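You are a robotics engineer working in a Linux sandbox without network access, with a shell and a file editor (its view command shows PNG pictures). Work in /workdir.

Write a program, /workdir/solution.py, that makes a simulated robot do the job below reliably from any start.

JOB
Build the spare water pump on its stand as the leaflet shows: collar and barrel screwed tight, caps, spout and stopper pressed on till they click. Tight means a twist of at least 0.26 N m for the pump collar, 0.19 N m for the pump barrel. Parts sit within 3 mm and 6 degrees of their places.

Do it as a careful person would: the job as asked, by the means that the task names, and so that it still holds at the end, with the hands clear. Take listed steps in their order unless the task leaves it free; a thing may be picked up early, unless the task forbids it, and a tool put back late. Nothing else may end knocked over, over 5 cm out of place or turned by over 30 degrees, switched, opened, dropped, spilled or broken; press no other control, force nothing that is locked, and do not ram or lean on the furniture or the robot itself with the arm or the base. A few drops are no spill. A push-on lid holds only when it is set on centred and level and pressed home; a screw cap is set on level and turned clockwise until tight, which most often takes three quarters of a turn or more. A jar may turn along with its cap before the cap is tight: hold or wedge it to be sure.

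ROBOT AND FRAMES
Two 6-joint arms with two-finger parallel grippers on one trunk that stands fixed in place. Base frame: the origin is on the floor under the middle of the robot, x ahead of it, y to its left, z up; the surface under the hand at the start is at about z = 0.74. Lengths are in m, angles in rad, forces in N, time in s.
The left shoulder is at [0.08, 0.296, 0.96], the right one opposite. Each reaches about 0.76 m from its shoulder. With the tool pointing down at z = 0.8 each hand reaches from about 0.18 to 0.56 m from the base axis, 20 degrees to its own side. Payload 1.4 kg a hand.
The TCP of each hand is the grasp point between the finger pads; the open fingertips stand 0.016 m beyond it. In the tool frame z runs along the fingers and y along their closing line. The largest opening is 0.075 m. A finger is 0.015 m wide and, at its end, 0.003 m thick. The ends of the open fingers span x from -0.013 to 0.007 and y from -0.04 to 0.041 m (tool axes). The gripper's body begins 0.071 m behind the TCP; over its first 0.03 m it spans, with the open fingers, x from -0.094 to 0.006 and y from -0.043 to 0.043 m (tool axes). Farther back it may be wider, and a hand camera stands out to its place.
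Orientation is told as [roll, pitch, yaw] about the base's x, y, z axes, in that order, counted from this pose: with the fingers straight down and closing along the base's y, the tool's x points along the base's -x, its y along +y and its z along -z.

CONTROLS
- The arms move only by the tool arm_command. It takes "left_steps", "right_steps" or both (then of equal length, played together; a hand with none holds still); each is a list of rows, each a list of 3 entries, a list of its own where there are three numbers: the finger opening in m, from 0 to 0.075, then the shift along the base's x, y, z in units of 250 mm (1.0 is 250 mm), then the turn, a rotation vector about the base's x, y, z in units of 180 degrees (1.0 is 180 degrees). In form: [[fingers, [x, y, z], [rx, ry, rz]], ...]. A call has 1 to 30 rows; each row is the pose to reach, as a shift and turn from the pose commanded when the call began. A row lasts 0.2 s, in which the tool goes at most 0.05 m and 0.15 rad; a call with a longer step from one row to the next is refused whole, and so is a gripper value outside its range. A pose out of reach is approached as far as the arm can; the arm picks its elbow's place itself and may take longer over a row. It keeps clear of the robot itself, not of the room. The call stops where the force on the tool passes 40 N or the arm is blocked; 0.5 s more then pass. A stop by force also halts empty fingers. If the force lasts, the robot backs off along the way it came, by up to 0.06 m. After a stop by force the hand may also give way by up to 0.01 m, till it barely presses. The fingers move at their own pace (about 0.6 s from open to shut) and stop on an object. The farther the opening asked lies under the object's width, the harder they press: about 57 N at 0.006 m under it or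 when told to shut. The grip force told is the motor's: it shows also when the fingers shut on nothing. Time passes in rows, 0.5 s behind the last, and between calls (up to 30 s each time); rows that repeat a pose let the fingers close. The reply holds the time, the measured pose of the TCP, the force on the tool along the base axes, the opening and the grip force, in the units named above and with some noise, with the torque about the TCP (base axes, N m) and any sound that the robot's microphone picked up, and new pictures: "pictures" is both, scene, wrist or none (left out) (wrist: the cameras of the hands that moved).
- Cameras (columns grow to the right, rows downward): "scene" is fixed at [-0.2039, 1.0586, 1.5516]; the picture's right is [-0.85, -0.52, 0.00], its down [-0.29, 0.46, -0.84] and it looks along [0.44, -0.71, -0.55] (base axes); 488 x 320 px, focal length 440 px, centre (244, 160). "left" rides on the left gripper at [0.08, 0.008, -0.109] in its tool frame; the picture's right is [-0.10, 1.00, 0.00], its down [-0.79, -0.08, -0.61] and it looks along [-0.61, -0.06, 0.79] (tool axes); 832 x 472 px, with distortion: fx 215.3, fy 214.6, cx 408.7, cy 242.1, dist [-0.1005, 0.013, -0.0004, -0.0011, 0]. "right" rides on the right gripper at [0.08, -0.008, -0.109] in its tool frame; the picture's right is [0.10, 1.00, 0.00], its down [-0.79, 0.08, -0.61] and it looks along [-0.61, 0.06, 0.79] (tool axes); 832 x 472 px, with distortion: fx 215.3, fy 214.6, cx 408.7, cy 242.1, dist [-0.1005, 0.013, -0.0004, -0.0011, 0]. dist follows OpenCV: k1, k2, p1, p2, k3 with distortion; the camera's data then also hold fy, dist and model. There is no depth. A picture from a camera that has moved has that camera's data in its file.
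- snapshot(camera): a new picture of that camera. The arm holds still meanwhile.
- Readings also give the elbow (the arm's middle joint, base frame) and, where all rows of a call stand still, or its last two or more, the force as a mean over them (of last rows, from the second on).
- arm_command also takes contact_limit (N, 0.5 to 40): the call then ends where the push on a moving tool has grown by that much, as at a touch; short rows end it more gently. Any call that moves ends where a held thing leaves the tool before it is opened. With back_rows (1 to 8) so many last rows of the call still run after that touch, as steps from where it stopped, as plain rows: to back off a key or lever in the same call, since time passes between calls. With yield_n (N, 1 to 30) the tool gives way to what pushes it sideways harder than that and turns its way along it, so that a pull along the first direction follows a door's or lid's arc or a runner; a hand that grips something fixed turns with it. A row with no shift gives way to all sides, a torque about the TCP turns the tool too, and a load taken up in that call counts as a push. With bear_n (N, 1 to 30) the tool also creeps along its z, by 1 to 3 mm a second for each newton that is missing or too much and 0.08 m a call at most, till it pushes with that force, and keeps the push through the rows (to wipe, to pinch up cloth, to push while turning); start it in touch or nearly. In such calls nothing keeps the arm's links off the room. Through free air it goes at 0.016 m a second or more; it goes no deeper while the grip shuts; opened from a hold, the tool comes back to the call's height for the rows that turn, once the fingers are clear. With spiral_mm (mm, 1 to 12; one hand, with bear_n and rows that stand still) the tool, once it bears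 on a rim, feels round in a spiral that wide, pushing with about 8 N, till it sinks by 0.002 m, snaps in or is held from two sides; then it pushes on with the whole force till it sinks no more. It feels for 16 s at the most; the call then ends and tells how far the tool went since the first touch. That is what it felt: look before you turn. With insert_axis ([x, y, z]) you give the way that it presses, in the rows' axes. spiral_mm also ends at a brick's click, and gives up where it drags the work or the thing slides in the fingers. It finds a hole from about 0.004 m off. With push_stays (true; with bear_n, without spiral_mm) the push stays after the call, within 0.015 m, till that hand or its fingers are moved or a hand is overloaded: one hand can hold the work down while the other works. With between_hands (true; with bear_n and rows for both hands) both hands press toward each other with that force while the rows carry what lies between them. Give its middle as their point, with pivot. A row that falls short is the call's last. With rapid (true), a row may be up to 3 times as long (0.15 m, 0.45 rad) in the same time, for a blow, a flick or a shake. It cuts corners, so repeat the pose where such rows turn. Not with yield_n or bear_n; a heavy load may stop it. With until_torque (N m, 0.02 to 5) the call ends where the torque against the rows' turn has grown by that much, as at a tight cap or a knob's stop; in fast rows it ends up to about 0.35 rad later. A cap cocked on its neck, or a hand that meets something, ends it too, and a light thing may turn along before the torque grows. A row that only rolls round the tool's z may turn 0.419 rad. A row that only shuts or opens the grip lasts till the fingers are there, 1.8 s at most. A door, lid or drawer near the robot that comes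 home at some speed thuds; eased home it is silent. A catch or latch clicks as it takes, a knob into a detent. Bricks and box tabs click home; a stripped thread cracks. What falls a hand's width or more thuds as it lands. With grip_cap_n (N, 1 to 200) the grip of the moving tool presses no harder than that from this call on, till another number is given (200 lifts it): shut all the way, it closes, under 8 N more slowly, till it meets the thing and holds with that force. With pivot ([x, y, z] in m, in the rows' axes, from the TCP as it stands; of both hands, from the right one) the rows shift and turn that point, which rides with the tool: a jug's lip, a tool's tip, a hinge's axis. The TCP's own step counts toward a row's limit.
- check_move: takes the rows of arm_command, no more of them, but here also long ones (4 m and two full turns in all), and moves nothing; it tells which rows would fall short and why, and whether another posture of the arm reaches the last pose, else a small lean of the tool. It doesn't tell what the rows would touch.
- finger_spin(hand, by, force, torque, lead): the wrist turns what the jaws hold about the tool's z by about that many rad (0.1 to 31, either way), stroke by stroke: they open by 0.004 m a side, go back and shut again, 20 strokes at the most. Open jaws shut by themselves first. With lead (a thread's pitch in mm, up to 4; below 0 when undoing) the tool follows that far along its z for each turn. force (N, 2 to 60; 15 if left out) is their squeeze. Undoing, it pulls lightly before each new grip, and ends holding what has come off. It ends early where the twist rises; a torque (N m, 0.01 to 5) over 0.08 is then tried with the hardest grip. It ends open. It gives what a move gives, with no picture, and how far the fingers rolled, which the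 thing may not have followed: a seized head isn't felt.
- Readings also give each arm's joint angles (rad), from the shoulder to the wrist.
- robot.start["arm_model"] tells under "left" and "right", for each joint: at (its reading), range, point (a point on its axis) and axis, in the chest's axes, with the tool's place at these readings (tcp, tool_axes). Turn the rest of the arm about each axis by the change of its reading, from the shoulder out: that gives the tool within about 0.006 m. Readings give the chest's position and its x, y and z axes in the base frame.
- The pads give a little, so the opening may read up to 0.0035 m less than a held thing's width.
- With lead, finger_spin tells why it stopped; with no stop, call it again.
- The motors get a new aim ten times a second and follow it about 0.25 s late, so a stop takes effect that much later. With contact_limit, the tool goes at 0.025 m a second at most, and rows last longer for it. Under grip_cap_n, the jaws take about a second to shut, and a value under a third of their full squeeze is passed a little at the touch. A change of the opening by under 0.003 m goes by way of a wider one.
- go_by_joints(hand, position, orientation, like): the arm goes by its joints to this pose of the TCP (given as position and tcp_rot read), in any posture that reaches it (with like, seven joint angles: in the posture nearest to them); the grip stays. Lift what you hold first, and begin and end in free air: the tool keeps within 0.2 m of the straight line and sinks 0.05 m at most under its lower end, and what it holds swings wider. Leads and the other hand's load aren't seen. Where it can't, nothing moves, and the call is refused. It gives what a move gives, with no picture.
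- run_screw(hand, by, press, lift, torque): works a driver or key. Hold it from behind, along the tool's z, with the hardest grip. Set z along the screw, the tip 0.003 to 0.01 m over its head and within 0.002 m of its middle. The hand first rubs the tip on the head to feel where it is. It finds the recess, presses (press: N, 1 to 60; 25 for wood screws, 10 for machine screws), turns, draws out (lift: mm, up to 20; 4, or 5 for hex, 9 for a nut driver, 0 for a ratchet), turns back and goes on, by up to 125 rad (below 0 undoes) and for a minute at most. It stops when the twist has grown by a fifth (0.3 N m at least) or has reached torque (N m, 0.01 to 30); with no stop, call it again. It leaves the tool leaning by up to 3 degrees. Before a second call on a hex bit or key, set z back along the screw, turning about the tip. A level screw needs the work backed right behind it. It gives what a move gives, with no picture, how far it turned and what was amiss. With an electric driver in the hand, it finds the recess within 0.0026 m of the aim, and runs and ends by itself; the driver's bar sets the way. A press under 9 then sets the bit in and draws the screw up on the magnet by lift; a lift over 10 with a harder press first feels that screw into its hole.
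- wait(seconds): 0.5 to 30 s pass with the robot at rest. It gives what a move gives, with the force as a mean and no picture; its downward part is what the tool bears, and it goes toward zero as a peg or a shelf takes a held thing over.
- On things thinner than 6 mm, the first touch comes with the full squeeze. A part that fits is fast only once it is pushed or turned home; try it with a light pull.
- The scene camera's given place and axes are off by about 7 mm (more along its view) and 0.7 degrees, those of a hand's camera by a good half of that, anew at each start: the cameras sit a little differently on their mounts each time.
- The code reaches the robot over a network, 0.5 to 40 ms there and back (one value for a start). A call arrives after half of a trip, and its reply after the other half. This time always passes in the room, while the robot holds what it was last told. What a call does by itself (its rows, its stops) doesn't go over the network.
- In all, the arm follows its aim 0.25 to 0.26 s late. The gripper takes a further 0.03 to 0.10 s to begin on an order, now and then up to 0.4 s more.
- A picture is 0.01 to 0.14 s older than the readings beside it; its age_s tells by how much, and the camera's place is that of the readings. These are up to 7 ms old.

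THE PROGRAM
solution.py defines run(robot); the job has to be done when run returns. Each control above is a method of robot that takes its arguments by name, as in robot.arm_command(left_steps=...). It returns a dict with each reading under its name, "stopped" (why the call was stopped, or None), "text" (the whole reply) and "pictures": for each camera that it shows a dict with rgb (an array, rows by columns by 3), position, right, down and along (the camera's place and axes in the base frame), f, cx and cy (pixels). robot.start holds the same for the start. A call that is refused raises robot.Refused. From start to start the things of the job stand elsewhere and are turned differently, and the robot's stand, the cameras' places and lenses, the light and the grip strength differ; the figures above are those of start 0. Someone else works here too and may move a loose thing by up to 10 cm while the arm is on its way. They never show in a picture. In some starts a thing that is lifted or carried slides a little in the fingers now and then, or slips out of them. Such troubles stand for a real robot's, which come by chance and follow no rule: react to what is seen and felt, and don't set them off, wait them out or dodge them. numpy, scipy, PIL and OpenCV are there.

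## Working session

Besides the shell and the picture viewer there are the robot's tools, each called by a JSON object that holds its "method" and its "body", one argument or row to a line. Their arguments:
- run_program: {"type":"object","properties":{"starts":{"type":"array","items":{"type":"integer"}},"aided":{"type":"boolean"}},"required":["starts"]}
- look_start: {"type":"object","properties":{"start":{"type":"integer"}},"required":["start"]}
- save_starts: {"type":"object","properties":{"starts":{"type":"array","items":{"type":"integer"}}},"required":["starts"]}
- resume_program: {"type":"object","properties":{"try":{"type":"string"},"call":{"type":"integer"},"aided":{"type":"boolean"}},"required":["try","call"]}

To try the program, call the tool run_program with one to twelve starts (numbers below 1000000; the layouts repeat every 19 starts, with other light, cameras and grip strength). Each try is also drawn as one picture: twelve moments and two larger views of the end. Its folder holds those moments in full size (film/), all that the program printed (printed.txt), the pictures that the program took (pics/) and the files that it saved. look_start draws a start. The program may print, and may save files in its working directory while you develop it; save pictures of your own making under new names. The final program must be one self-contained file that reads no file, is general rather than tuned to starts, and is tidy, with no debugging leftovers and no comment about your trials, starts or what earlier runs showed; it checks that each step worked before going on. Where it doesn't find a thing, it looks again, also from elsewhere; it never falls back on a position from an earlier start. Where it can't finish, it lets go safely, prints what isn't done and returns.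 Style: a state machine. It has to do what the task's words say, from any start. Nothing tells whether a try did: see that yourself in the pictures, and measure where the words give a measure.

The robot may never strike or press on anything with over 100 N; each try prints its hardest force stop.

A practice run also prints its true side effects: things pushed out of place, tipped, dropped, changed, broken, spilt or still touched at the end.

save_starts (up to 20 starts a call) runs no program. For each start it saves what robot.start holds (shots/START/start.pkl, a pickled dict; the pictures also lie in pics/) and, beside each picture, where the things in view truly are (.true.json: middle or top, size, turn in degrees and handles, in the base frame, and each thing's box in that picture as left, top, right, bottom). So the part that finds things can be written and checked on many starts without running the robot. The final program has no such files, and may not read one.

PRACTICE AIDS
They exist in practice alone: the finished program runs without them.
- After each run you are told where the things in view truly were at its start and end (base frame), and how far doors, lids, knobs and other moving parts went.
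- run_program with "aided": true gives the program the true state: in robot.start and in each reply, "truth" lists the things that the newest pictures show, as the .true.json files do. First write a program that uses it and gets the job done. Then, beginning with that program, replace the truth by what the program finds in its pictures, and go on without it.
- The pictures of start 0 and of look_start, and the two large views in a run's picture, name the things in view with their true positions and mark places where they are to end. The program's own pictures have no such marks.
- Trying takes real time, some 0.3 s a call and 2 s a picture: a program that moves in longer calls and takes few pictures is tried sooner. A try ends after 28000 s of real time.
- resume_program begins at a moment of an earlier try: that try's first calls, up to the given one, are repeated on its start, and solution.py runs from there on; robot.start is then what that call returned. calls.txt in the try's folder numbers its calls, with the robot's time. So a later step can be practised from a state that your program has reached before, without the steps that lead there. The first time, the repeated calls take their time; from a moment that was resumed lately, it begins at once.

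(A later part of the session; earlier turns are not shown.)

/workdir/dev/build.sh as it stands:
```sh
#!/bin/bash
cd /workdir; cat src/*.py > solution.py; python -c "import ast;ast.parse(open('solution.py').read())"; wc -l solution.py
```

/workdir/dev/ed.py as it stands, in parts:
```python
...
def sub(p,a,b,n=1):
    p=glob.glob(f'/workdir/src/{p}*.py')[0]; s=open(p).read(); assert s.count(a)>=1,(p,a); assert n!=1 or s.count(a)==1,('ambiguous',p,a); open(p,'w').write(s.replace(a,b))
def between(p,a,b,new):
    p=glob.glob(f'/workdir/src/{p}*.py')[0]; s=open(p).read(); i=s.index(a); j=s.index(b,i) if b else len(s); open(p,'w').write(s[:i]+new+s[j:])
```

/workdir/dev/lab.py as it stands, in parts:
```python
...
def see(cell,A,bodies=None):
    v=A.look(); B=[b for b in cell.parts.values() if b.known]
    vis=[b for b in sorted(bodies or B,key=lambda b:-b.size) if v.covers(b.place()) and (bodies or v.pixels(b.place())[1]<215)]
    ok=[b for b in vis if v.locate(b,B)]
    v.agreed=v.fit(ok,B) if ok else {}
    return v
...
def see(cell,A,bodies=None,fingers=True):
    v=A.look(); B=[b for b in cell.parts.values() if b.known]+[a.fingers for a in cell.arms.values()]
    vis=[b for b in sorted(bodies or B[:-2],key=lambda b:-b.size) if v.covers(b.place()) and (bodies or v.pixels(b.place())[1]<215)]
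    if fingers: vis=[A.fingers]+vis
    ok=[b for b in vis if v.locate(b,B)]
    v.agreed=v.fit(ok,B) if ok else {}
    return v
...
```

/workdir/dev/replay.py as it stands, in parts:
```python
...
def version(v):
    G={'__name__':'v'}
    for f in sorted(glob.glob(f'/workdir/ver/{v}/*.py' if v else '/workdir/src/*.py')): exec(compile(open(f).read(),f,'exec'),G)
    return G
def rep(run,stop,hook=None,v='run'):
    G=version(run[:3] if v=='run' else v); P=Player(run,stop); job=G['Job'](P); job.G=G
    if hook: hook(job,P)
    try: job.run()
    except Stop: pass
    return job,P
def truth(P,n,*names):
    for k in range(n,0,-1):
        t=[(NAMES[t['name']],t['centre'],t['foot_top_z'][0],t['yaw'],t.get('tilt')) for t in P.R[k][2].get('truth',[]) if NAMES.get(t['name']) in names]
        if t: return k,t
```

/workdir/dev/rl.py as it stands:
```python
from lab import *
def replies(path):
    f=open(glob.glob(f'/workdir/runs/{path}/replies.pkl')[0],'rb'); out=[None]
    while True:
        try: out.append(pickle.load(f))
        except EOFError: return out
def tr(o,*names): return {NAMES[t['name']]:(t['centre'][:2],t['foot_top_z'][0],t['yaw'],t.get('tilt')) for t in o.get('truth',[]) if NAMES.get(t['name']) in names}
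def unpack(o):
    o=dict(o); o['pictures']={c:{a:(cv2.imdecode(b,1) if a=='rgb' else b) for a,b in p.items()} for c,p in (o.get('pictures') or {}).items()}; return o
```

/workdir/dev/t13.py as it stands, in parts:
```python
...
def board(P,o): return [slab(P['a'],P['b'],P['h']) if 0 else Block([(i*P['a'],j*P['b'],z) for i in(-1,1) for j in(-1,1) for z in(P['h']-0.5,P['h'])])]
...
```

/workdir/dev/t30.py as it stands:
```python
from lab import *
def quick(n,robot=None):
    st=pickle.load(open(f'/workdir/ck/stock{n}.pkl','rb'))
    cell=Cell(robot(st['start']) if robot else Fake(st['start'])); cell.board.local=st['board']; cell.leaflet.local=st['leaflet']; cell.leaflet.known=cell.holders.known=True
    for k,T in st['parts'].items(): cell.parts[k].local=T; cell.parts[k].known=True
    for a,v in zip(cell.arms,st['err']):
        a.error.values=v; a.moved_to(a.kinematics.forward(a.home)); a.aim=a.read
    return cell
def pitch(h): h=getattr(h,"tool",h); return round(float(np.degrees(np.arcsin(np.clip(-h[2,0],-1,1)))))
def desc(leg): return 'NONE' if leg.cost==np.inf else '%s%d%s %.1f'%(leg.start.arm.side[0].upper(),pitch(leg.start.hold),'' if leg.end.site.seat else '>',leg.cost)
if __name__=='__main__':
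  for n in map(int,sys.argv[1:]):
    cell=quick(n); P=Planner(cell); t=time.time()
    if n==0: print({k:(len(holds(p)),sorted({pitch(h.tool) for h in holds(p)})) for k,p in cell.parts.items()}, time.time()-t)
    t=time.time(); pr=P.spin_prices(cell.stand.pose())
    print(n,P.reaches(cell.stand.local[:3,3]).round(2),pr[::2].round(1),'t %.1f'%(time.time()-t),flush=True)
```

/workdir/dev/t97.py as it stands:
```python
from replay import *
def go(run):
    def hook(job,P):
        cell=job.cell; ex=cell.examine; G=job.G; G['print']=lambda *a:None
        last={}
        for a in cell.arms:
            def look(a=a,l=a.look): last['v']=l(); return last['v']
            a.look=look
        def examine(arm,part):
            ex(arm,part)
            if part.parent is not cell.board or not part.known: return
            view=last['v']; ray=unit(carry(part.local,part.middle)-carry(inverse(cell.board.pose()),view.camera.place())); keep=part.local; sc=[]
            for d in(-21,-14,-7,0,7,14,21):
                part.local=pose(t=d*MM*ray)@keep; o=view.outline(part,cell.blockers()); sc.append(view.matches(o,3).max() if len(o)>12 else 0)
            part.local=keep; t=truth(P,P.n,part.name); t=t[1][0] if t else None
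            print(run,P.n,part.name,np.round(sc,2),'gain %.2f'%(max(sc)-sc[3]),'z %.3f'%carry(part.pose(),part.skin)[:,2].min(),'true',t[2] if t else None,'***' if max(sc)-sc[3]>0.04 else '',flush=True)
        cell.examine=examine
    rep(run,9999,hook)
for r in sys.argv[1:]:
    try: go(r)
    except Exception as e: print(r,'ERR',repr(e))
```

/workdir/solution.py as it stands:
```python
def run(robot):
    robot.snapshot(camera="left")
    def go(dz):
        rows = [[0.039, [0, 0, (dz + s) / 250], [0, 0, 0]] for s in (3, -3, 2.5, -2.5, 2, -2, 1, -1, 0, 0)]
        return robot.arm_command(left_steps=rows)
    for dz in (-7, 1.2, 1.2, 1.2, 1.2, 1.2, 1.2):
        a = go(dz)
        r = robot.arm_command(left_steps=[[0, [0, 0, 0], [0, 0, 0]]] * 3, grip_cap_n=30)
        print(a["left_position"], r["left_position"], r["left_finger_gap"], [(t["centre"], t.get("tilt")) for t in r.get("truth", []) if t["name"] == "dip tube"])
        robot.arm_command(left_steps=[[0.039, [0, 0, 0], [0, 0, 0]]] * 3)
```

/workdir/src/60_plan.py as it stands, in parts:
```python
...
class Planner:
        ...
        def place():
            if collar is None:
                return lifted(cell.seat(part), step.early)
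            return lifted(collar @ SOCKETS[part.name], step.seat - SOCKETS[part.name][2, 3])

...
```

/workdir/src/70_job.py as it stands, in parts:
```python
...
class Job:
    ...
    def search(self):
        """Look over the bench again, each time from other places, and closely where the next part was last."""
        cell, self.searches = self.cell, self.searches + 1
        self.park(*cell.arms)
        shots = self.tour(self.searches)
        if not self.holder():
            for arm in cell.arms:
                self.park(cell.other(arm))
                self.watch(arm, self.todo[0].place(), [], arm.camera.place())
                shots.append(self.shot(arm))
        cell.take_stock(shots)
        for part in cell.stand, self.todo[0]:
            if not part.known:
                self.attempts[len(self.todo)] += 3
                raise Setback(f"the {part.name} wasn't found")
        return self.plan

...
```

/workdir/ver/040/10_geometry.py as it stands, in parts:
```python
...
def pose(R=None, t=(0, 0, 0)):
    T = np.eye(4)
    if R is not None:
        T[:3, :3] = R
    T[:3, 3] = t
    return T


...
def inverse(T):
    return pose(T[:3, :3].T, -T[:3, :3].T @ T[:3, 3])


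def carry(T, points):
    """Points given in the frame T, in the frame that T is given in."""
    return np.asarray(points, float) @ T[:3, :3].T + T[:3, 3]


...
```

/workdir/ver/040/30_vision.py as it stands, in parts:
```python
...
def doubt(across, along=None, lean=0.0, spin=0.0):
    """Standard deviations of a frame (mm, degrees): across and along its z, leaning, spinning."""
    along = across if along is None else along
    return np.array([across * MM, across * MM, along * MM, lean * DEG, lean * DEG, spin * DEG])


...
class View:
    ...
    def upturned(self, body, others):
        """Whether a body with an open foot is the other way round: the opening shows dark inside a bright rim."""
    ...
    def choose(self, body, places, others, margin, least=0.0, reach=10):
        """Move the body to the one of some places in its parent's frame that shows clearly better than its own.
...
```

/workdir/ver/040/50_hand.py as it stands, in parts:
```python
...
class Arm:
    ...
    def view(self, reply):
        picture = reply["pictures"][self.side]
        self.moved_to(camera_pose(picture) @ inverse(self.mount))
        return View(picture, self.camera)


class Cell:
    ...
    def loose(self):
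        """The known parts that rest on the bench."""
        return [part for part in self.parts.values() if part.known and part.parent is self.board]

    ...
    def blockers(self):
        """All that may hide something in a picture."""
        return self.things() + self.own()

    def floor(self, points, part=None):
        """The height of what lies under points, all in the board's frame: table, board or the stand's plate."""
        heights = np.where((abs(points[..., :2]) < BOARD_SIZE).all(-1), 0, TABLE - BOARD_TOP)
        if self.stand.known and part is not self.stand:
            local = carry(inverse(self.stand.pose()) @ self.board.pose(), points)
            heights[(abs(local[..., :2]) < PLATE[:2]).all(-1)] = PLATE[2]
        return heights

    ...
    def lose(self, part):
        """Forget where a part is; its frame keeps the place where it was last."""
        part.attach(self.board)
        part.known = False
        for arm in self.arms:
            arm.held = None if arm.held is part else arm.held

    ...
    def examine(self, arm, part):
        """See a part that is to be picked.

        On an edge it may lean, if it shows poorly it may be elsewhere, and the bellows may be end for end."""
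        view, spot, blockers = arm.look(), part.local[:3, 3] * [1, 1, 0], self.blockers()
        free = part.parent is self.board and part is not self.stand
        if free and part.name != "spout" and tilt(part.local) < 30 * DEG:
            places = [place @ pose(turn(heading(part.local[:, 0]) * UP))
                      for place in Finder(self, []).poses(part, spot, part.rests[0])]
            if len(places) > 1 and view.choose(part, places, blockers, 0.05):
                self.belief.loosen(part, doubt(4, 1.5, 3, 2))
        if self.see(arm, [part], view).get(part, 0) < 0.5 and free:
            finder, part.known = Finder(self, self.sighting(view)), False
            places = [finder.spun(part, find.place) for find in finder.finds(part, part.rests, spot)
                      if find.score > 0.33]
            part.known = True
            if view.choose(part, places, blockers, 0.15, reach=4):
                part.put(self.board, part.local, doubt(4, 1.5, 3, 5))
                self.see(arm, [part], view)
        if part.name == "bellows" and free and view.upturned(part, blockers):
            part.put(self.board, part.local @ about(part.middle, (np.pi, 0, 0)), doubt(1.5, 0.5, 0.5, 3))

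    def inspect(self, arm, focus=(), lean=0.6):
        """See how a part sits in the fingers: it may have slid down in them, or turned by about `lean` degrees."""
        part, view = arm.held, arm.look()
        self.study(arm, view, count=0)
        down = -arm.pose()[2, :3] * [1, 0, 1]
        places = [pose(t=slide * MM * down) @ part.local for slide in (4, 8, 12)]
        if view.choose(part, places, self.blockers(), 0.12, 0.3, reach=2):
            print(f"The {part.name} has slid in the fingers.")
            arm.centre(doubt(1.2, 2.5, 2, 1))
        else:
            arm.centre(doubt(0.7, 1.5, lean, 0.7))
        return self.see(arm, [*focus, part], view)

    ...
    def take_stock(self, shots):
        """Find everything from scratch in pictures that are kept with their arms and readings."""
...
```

```bash
cd /workdir; cat src/35_search.py; grep -n "def choose" -A28 src/30_vision.py; cat dev/ed.py
```

```text
# ---------------------------------------------------------------- finding things

def hues(view, board, blockers):
    """Redness, blueness and brightness of each pixel, against the colour of the board as this camera last saw it."""
    image = cv2.GaussianBlur(np.float32(view.image), (0, 0), 1.0)
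    points = carry(board.pose(), grid(np.linspace(-0.36, 0.36, 48), np.linspace(-0.13, 0.13, 16)))
    colours = sample(image, view.pixels(points))[view.shows(points, blockers)]
    if len(colours) >= 20:
        greenness = np.log(colours + 4) @ [-0.7, 1, -0.3]
        typical = abs(greenness - np.sort(greenness)[int(0.8 * len(colours))]) < 0.05
        view.camera.board_colour = np.median(colours[typical], axis=0)
    if view.camera.board_colour is None:
        return None
    red, green, blue = np.moveaxis(np.log(image / (view.camera.board_colour + 1) + 0.15), 2, 0)
    return red - green, blue - green, (red + green + blue) / 3 - np.log(1.15)


def best_place(votes, points, template, spins):
    """The pose at which a template, a function of its own x and y, gathers most votes on a map."""
    offsets = grid(*[np.arange(-44, 45) * np.linalg.norm(points[1, 0] - points[0, 0])] * 2)
    scores = np.array([cv2.filter2D(np.float32(votes), -1, np.float32(template(*(offsets @ turn(spin * UP)).T[:2]).T),
                                    borderType=cv2.BORDER_CONSTANT) for spin in spins])
    k, i, j = np.unravel_index(scores.argmax(), scores.shape)
    return pose(turn(spins[k] * UP), points[i, j])


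def board_guess(views, blockers):
    """Where the pictures show a green area of the board's size."""
    points, votes = grid(np.arange(0.1, 0.8, 0.01), np.arange(-0.7, 0.9, 0.01), BOARD_TOP), 0
    for view in views:
        red, green, _ = np.log(sample(cv2.blur(view.image, (5, 5)), view.pixels(points)) + 4).transpose(2, 0, 1)
        seen = view.shows(points, blockers)
        votes = votes + seen * (2 * ramp(green - red, *np.percentile((green - red)[seen], [40, 90])) - 1)
    return best_place(votes, points, lambda x, y: (abs(x) < BOARD_SIZE[0]) & (abs(y) < BOARD_SIZE[1]),
                      np.arange(-120, -59, 3) * DEG)


def fit_board(view, board, blockers):
    """Fit the board to the area that has its colour, which shadows along its edges don't have."""
    colours = hues(view, board, blockers)
    if colours is None:
        return
    red, blue, light = colours
    area = np.uint8((red < 0.05) & (red > -0.15) & (abs(blue) < 0.12) & (light < 0.42))
    sketch = copy.copy(view)    # the same view without distortion, where the area's convex hull is drawn
    sketch.lens, sketch.focal, sketch.centre = np.zeros(5), np.array([200.0, 200.0]), np.array([420.0, 280.0])
    rays = grid(np.arange(-420, 420) / 200, np.arange(-280, 280) / 200, 1).transpose(1, 0, 2)
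    area = cv2.dilate(cv2.erode(area, np.ones((7, 7))), np.ones((9, 9)))
    area = cv2.remap(area, np.float32(view.local_pixels(rays)), None, cv2.INTER_NEAREST)
    if area.mean() < 0.02:
        return
    border = max(cv2.findContours(area, cv2.RETR_EXTERNAL, cv2.CHAIN_APPROX_NONE)[0], key=cv2.contourArea)
    drawing = cv2.fillPoly(np.full_like(area, 200), [cv2.convexHull(border)], 0)
    sketch.image = np.dstack([cv2.GaussianBlur(drawing, (0, 0), 1)] * 3)
    sketch.covers = view.covers
    sketch.fit([board], blockers, (60, 45, 30, 20, 14, 10, 7, 5, 4, 3))


class Sighting:
    """A view that is kept for searching, with images of how like each part's colour its pixels are."""

    BENCH = 0.005 * grid(np.arange(-111, 111), np.arange(-38, 61))

    def __init__(self, view, board, own, colours):
        self.view, self.board = copy.copy(view), board
        self.view.camera, self.own = view.camera.frozen(board), [body.frozen(board) for body in own]
        red, blue, light = colours
        bench = carry(board.pose(), self.BENCH)
        self.seen = self.view.shows(bench[1::3, 1::3], own).repeat(3, 0).repeat(3, 1)
        beside = (abs(self.BENCH[..., :2]) - BOARD_SIZE).max(2)
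        table = view.pixels(bench)[self.seen & (beside > 0.015) & (beside < 0.06) & (self.BENCH[..., 1] > -0.15)]
        table_blue, table_light = (np.median(sample(image, table[None])) if len(table) else usual
                                   for image, usual in ((blue, -0.05), (light, 0.45)))
        grey = np.min([ramp(red, 0.02, 0.06), ramp(red, 0.26, 0.2), ramp(blue - table_blue, 0.018, 0.045),
                       ramp(blue, 0.2, 0.12), ramp(light, -0.25, 0)], axis=0)
        likeness = {"grey": grey, "leaflet": ramp(light - table_light, 0.1, 0.4)}
        for name, (a, b) in HUES.items():
            along, across = (red * a + blue * b) / np.hypot(a, b), abs(red * b - blue * a) / np.hypot(a, b)
            likeness[name] = ramp(along / np.hypot(a, b), 0.3, 0.65) * ramp(across - 0.2 * along, 0.13, 0.03)
        plate = np.min([ramp(red + blue, 0.05, 0.12), ramp(red, 0.2, 0.15), ramp(blue, 0.01, 0.04),
                        ramp(light, 0.25, 0.1)], axis=0)
        likeness["stand"] = np.maximum(likeness["stand"], 0.5 * plate)
        self.images = {name: np.uint8(255 * image) for name, image in likeness.items()}

    def likeness(self, body):
        return self.images.get(body.name, self.images["grey"])

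    def map(self, body, height):
        """How like the body the bench looks, on a level at that height over the board."""
        return self.seen * sample(self.likeness(body),
                                  self.view.pixels(carry(self.board.pose(), self.BENCH + height * UP))) / 255


def leaflet_guess(leaflet, sightings):
    """Where a bright sheet of the leaflet's width rises from the table, in the board's frame."""
    votes = sum(s.map(leaflet, -4 * MM) for s in sightings) / (sum(s.seen for s in sightings) + 0.5)
    points = Sighting.BENCH[::2, ::2] + (TABLE - BOARD_TOP) * UP
    foot = best_place((votes * (Sighting.BENCH[..., 1] > BOARD_SIZE[1]))[::2, ::2], points,
                      lambda x, y: (abs(y) < 0.035) * (abs(x) < 0.26) * np.where((abs(x) < 0.21) & (y > -MM), 1, -1),
                      np.arange(-21, 22, 3) * DEG)
    return foot @ shift(y=91 * MM)


Find = namedtuple("Find", "score place part")


def merit(option):
    return option.score


class Finder:
    """Looks for parts in kept views: first by their colour, then by their outline in each resting pose."""

    WORKPLACE = (Sighting.BENCH[..., :2] < NEIGHBOUR).any(2)

    def __init__(self, cell, sightings):
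        self.cell, self.sightings = cell, sightings

    def spots(self, part, height):
        """Places on the bench where something has about the part's colour and size."""
        size = np.clip(np.ptp(part.core[:, 0]) / 0.01, 1.2, 5)
        votes = np.zeros(self.WORKPLACE.shape)
        for sighting in self.sightings:
            like = np.float32(sighting.map(part, height))
            blob = cv2.GaussianBlur(like, (0, 0), 0.6 * size) - cv2.GaussianBlur(like, (0, 0), 2 * size)
            votes = votes + np.sqrt(np.maximum(cv2.dilate(blob, np.ones((3, 3))), 0))
        votes = cv2.GaussianBlur(votes / (sum(s.seen for s in self.sightings) + 0.5), (0, 0), 1)
        peaks = (votes == cv2.dilate(votes, np.ones((7, 7)))) & (votes > 0.1) & self.WORKPLACE
        return Sighting.BENCH[peaks][np.argsort(-votes[peaks])]

    def poses(self, part, spot, rest):
        """Ways in which the part may rest so at a spot: flat on a surface, or leaning over an edge."""
        if rest is part.rests[0] and part.name == "spout":
            return [SPOUT_HOLDER]
        floors = self.cell.floor(spot + (part.radius + 10 * MM) * RING, part)
        supports = [shift(z=height) for height in np.unique(floors)]
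        if np.ptp(floors) and rest is part.rests[0] and part.radius > 0.012 and part.name != "stand":
            across = np.cross(UP, unit((floors.mean() - floors) @ RING))
            supports += [pose(turn(lean * across), (floors.min() + lean * part.radius) * UP)
                         for lean in np.ptp(floors) / part.radius * np.array([0.6, 0.85])]
        return [pose(t=spot) @ support @ pose(turn(k * 105 * DEG * UP)) @ rest
                for k in range(1 if abs(rest[2, 2]) > 0.99 else 24) for support in supports]

    def stands(self, part, place):
        """Whether a part could stand upright so, neither sunk into an edge nor afloat."""
        def gaps(radius):
            ring = carry(place, radius * RING)
            return ring[:, 2] - self.cell.floor(ring, part)

        if part.name in ("spout", "stand"):
            return True
        if tilt(place) < DEG:
            return gaps(part.radius - 3 * MM).min() > -MM and gaps(3 * MM).min() < MM
        high_side = carry(place, RING)[:, 2].argmax()
        return gaps(5 * MM).max() > 2 * MM and gaps(part.radius + 2 * MM)[high_side] < 9 * MM

    def judge(self, part, solids, place, sightings, summed=False):
        """How well the views show the solids near a pose, and the pose shifted to where they do best.

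        The score is a mean over the outline; if summed, every edge that fits better than by chance adds to it."""
        ghost, board = copy.copy(part), self.cell.board.pose()
        ghost.parent, ghost.local, ghost.solids = None, board @ place, solids
        middle, total, weight = carry(place, part.middle), np.zeros(SHIFTS.shape[:2]), 0.15
        for sighting, blockers in sightings:
            view = sighting.view
            outline = view.outline(ghost, blockers)
            share = len(outline) / max(outline.total, 1)
            if share > 0.4 and len(outline) > 7:
                shifts = view.pixels(carry(board, middle + SHIFTS)) - view.pixels(carry(board, middle))
                reach = int(min(np.abs(shifts).max(), 30)) + 2
                score = cv2.dilate(view.matches(outline, reach, sighting.likeness(part)), np.ones((3, 3)))
                score = sample(np.maximum(score, 0.85 * cv2.dilate(score, np.ones((7, 7)))), shifts + reach)
                total += len(outline) * (score - 0.2) if summed else share * score
                weight += 0 if summed else share
        total = cv2.GaussianBlur(total, (0, 0), 0.6)
        return total.max() / weight, pose(t=SHIFTS[np.unravel_index(total.argmax(), total.shape)]) @ place

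    def witnesses(self, part, middle):
        """The sightings that show a place best, each with the bodies that hide some of what is around it."""
        point, found = carry(self.cell.board.pose(), middle), []
        around = point + part.size * np.vstack([np.eye(3), -np.eye(3), np.zeros(3)]) * 0.8
        others = [body for body in self.cell.things() if body is not part]
        for sighting in self.sightings:
            view = sighting.view
            if view.covers(point):
                blockers = [body for body in sighting.own + others if view.hidden(around, [body]).any()]
                sight = point - view.camera.place()
                area = (sight @ view.camera.pose()[:3, 2]) / (sight @ sight) ** 1.5
                found.append((view.shows(around, blockers).mean() ** 2 * area, sighting, blockers))
        return [entry[1:] for entry in sorted(found, key=lambda entry: -entry[0])[:4] if entry[0] > 0]

    def best(self, part, rest, spot):
        """The best match of the part's core at a spot. Standing firm on the board is preferred if it fits as well."""
        def rated(place, witnesses):
            score, place = self.judge(part, part.solids[:None if part.name == "spout" else 1], place, witnesses)
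            if rest is not part.rests[0]:
                score -= 0.07
            elif not self.stands(part, place):
                score -= 0.15
            score -= 0.05 * sum(np.hypot(*(place[:3, 3] - miss)[:2]) < 0.025 for miss in part.misses)
            return Find(score - 0.04 * (abs(place[:2, 3]) > BOARD_SIZE + 0.02).any(), place, part)

        witnesses, tried = self.witnesses(part, spot + carry(rest, part.middle)[2] * UP), []
        for place in self.poses(part, spot, rest):
            tried.append(rated(place, witnesses[:1]))
            if len(tried) == 7 and max(tried, key=merit).score < 0.18:
                break
        leaders = sorted(tried, key=merit)[-4:]
        return max((rated(find.place, witnesses) if find.score > 0.15 else find for find in leaders), key=merit)

    @staticmethod
    def fall(part, middle):
        """The way that a part has toppled: as it lay before, away from where it stood, or else off the board."""
        if abs(part.local[2, 2]) < 0.5:
            return part.local[:2, 2]
        moved = (middle - part.local[:3, 3])[:2]
        if 0.015 < np.linalg.norm(moved) < 0.15:
            return moved
        return middle[:2] - np.clip(middle[:2], -0.8 * BOARD_SIZE, 0.8 * BOARD_SIZE)

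    def spun(self, part, place):
        """The pose turned to where the whole part fits best: about its own axis, or if it lies, end for end."""
        middle = carry(place, part.middle)
        witnesses = self.witnesses(part, middle)[:2]
        if abs(place[2, 2]) < 0.5:
            halves = [180 * (place[:2, 2] @ self.fall(part, middle) < 0)] if part.name in PLAIN else [0, 180]
            spins = [about(middle, (half + k) * DEG * UP) @ place for half in halves for k in (-10, -5, 0, 5, 10)]
            return max((self.judge(part, part.solids, T, witnesses, True) for T in spins), key=lambda pair: pair[0])[1]
        spins = [place @ pose(turn(k * 6 * DEG * UP)) for k in range({"stand": 30, "collar": 60}.get(part.name, 1))]
        return max(spins, key=lambda T: self.judge(part, part.solids, T, witnesses)[0])

    def vacant(self, spot, room):
        """Whether neither the leaflet nor a known part stands at a spot."""
        x, y, _ = carry(inverse(self.cell.leaflet.local), spot)
        return (abs(x) > 0.225 or y < -0.105) and all(
            np.hypot(*(spot - carry(part.local, part.middle))[:2]) > room + np.ptp(part.core, axis=0).min() / 2
            for part in self.cell.loose())

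    def finds(self, part, rests, near):
        """Matches at the likeliest spots that no known part takes up, if asked only around `near`."""
        for rest in rests:
            if rest is part.rests[0] and part.name == "spout":
                spots = [carry(SPOUT_HOLDER, part.middle) * [1, 1, 0]]
            else:
                spots = [spot for spot in self.spots(part, carry(rest, part.middle)[2] - 3 * MM)
                         if self.vacant(spot, 0) and (near is None or np.hypot(*(spot - near)[:2]) < 0.15)]
            for spot in spots[:5 if part.name in HUES else 24 // len(rests) + 4]:
                yield self.best(part, rest, spot)

    def search(self, parts, near=None):
        """Enter the parts that are found in the belief: first those that clearly stand upright, then the rest."""
        for least, count in ((0.66, 1), (0.33, None)):
            finds = [find for part in parts if not part.known for find in self.finds(part, part.rests[:count], near)]
            for score, place, part in sorted(finds, key=merit, reverse=True):
                room = 0.35 * np.ptp(part.core, axis=0).min()
                if score > least and not part.known and self.vacant(carry(place, part.middle), room):
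                    place = self.spun(part, place)
                    firm = min(abs(place[2, 2] - rest[2, 2]) for rest in part.rests) < 1e-4 and part.name != "spout"
                    part.put(self.cell.board, place, doubt(4, 0.3, 0.1, 5) if firm else doubt(4, 1.5, 3, 5))
                    part.known = True
375:    def choose(self, body, places, others, margin, least=0.0, reach=10):
376-        """Move the body to the one of some places in its parent's frame that shows clearly better than its own.
377-
378-        Tells whether there was one."""
379-        places, scores, shares = [body.local] + places, [], []
380-        for body.local in places:
381-            outline = self.outline(body, others)
382-            shares.append(len(outline) / max(outline.total, 1))
383-            scores.append(self.matches(outline, reach).max() if len(outline) > 12 and shares[-1] > 0.2 else 0)
384-        scores = scores * ramp(np.array(shares), 0, 0.9 * shares[0] + 0.01)
385-        better = scores[0] > 0 and scores.max() > max(least, scores[0] + margin)
386-        body.local = places[scores.argmax() if better else 0]
387-        return better
388-
389-    def evidence(self, body, others, reach):
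390-        """What the edges near the body's outline say: information, pull, and the share that agrees."""
391-        outline = self.outline(body, others)
392-        if len(outline) < 8:
393-            return 0, 0, 0.0
394-        offset, strength = self.edges(outline, reach)
395-        weight = np.minimum(strength / 15, 1) ** 2 / (1 + (offset / (0.3 * reach)) ** 2) ** 2 / max(0.5, reach - 4) ** 2
396-        middle = outline.points.mean(0)
397-        rates = adjoint(pose(t=-middle)) @ self.relative_rates(body)
398-        levers = np.column_stack([self.levers(outline.points, outline.normals) @ adjoint(pose(t=middle)),
399-                                  np.ones(len(outline))])
400-        information, pull = levers.T @ (levers * weight[:, None]), levers.T @ (weight * offset)
401-        # No outline is trusted beyond a slight shift, turn, scaling and swelling of all its edges.
402-        sight = middle - self.camera.place()
403-        blur = body.blur * np.linalg.norm(sight) / self.focal[0]
import glob
def sub(p,a,b,n=1):
    p=glob.glob(f'/workdir/src/{p}*.py')[0]; s=open(p).read(); assert s.count(a)>=1,(p,a); assert n!=1 or s.count(a)==1,('ambiguous',p,a); open(p,'w').write(s.replace(a,b))
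def between(p,a,b,new):
    p=glob.glob(f'/workdir/src/{p}*.py')[0]; s=open(p).read(); i=s.index(a); j=s.index(b,i) if b else len(s); open(p,'w').write(s[:i]+new+s[j:])
```

```bash
cd /workdir; pkill -f t97.py; cat /tmp/o97a.txt /tmp/o97b.txt | awk '{print $0}' | grep -c gain; grep '\*\*\*' /tmp/o97a.txt /tmp/o97b.txt; grep -n "HUES =" -A4 src/*.py; cat > dev/e44.py <<'EOF'
from ed import *
sub('50','''        On an edge it may lean, if it shows poorly it may be elsewhere, and the bellows may be end for end."""''',
'''        On an edge it may lean, if it shows poorly it may be elsewhere, if it seems too large or small it stands on
        another level, and the bellows may be end for end."""''')
sub('50','''        if part.name == "bellows" and free and view.upturned(part, blockers):''',
'''        sight = carry(part.local, part.middle) - carry(inverse(self.board.pose()), view.camera.place())
        places = [pose(t=k * (BOARD_TOP - TABLE) * sight / sight[2]) @ part.local for k in (-1, -0.5, 0.5, 1)]
        if free and part.name != "spout" and view.choose(part, places, blockers, 0.08, reach=3):
            part.put(self.board, part.local, doubt(4, 1.5, 3, 5))
            self.see(arm, [part], view)
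        if part.name == "bellows" and free and view.upturned(part, blockers):''')
sub('70','''        cell.take_stock(shots)
        for part in cell.stand, self.todo[0]:''','''        for part in cell.loose():    # if the step goes badly, one white part may have been taken for another
            if part.name not in HUES and self.attempts[len(self.todo)] > 6:
                cell.lose(part)
        cell.take_stock(shots)
        for part in cell.stand, self.todo[0]:''')
EOF
cd dev; python e44.py; cd ..; dev/build.sh; awk 'length>120' solution.py; cat dev/replay.py | head -60
```

```text
17
/tmp/o97a.txt:040_start123 173 tube [0.65 0.87 0.83 0.72 0.62 0.51 0.47] gain 0.15 z 0.740 true 0.749 ***
src/20_parts.py:74:HUES = {"stand": (-0.17, 0.28), "seal": (0.67, -0.7), "pin": (1.11, -0.08), "plunger": (-0.49, 0.51),
src/20_parts.py-75-        "valve cap": (-0.53, -0.34), "push cap": (-0.17, 0.45), "stopper": (0.28, -0.97)}
src/20_parts.py-76-
src/20_parts.py-77-# The solids of each part, standing upright on its foot, and its tint.
src/20_parts.py-78-SHAPES = {
2547 solution.py
import os,sys,glob,pickle,time
from lab import *
import lab
from rl import replies,unpack
class Stop(BaseException): pass
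class Player:
    class Refused(Exception): pass
    def __init__(s,run,stop):
        s.R=replies(run); s.n=0; s.stop=stop; s.start=s.R[0] or None
        f=glob.glob(f'/workdir/runs/{run}/start.pkl')
        s.start=unpack(pickle.load(open(f[0],'rb'))) if f else load_start(int(run.split('start')[1]))
    def __getattr__(s,name):
        def f(**kw):
            s.n+=1
            if s.n>s.stop or s.n>=len(s.R): raise Stop
            assert s.R[s.n][0]==name,(s.n,name,s.R[s.n][0])
            return unpack(s.R[s.n][2])
        return f
def version(v):
    G={'__name__':'v'}
    for f in sorted(glob.glob(f'/workdir/ver/{v}/*.py' if v else '/workdir/src/*.py')): exec(compile(open(f).read(),f,'exec'),G)
    return G
def rep(run,stop,hook=None,v='run'):
    G=version(run[:3] if v=='run' else v); P=Player(run,stop); job=G['Job'](P); job.G=G
    if hook: hook(job,P)
    try: job.run()
    except Stop: pass
    return job,P
def truth(P,n,*names):
    for k in range(n,0,-1):
        t=[(NAMES[t['name']],t['centre'],t['foot_top_z'][0],t['yaw'],t.get('tilt')) for t in P.R[k][2].get('truth',[]) if NAMES.get(t['name']) in names]
        if t: return k,t
```

```bash
cd /workdir; cat > dev/e45.py <<'EOF'
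from ed import *
between('50','''        sight = carry(part.local, part.middle) - carry(inverse(self.board.pose()), view.camera.place())''','''        if part.name == "bellows" and free''',
'''        if free and part.name != "spout" and view.choose(part, self.levels(view, part), blockers, 0.08, reach=3):
            part.put(self.board, part.local, doubt(4, 1.5, 3, 5))
            self.see(arm, [part], view)
''')
sub('50','''    def inspect(self, arm, focus=(), lean=0.6):''','''    def levels(self, view, part):
        """The places along the line of sight where a part near the board's edge might rest instead."""
        sight, places = carry(part.local, part.middle) - carry(inverse(self.board.pose()), view.camera.place()), []
        for rise in (BOARD_TOP - TABLE) * np.array([-1, -0.5, 0.5, 1]):
            place = pose(t=rise * sight / sight[2]) @ part.local
            points = carry(place, part.skin)
            floors = self.floor(points, part)
            if floors.min() - 2 * MM < points[:, 2].min() < floors.max() + 2 * MM:
                places.append(place)
        return places

    def inspect(self, arm, focus=(), lean=0.6):''')
EOF
cd dev; python e45.py; cd ..; dev/build.sh; awk 'length>120' solution.py; cat > dev/t99.py <<'EOF'
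from replay import *
run=sys.argv[1]
NEW=version(None)
def hook(job,P):
    cell=job.cell; ex=cell.examine; G=job.G; G['print']=lambda *a:None
    last={}
    for a in cell.arms:
        def look(a=a,l=a.look): last['v']=l(); return last['v']
        a.look=look
    def examine(arm,part):
        ex(arm,part)
        if part.parent is not cell.board or not part.known or part is cell.stand: return
        view=last['v']; places=NEW['Cell'].levels(cell,view,part); keep=part.local
        got=view.choose(part,places,cell.blockers(),0.08,reach=3)
        t=truth(P,P.n,part.name); t=t[1][0] if t else None
        print(P.n,part.name,len(places),got,carry(part.pose(),part.middle).round(3),t,flush=True)
        part.local=keep
    cell.examine=examine
rep(run,int(sys.argv[2]),hook)
EOF
cd dev; (timeout 400 python t99.py 040_start123 175 > /tmp/o99.txt 2>&1 &); time timeout 300 python dry.py 6 12 2>&1 | tail -30; cat /tmp/o99.txt
```

```text
2556 solution.py
6 seal:L0/18(0.1) >0.0 o26/107 colla:L0/18(0.1) >2.0 o26/122 tube:L0/8(1.7) >1.2 o39/132 pin:L0/18(0.1) >0.1 o32/122 valve:L12/18(0.2) >0.0 o26/91 sprin:L24/18(0.6) >0.0 o27/90 bello:L24/18(0.4) >0.0 o27/90 plung:L12/18(0.2) >0.0 o27/91 barre:L-15/8(1.7) >0.3 o27/98 push :L12/18(0.2) >0.0 o26/91 spout:L24/18(1.0) >0.1 o26/104 stopp:R44/18(0.8) >0.1 o21/111 The pump is built. | strokes [6, 6] calls 285 rows 3504 pics 109 t 113
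12 bello:L0/18(0.1) v SLIDE170 stand:R24/18(0.4) seal:L0/18(0.1) >0.1 o33/81 colla:L12/18(0.2) >1.0 o27/95 tube:L24/18(0.4) >0.5 o32/95 pin:L0/18(0.1) >0.1 o33/97 valve:R12/18(0.1) >0.0 o27/107 sprin:L12/18(0.1) >0.0 o27/110 bello:L12/18(0.2) >0.0 o27/110 plung:R12/18(0.2) >0.0 o27/92 barre:R12/18(0.1) >0.0 o27/92 push :R12/18(0.2) >0.0 o27/92 spout:R12/18(0.6) >0.1 o26/91 stopp:R0/18(0.1) >1.6 o26/61 The pump is built. | strokes [6, 6] calls 310 rows 3792 pics 116 t 104
16 push cap 0 False [0.37  0.082 0.757] ('push cap', [0.365, 0.085, 0.758], 0.749, -125.0, 0)
48 seal 2 False [0.515 0.586 0.754] ('seal', [0.509, 0.585, 0.754], 0.749, 75.0, 0)
79 collar 2 False [0.371 0.579 0.766] ('collar', [0.367, 0.577, 0.766], 0.749, -44.0, 0)
173 tube 2 True [0.6   0.499 0.791] ('tube', [0.592, 0.503, 0.791], 0.749, 90.0, 0)
real	3m37.699s
user	3m29.993s
sys	0m0.890s
```

```bash
cd /workdir; mkdir -p ver/046; cp src/*.py ver/046/; cp solution.py ver/046/solution.txt; grep -c "print(" solution.py; python -c "import ast;ast.parse(open('solution.py').read())"; pgrep -af "python.* t9"
```

```text
8
```

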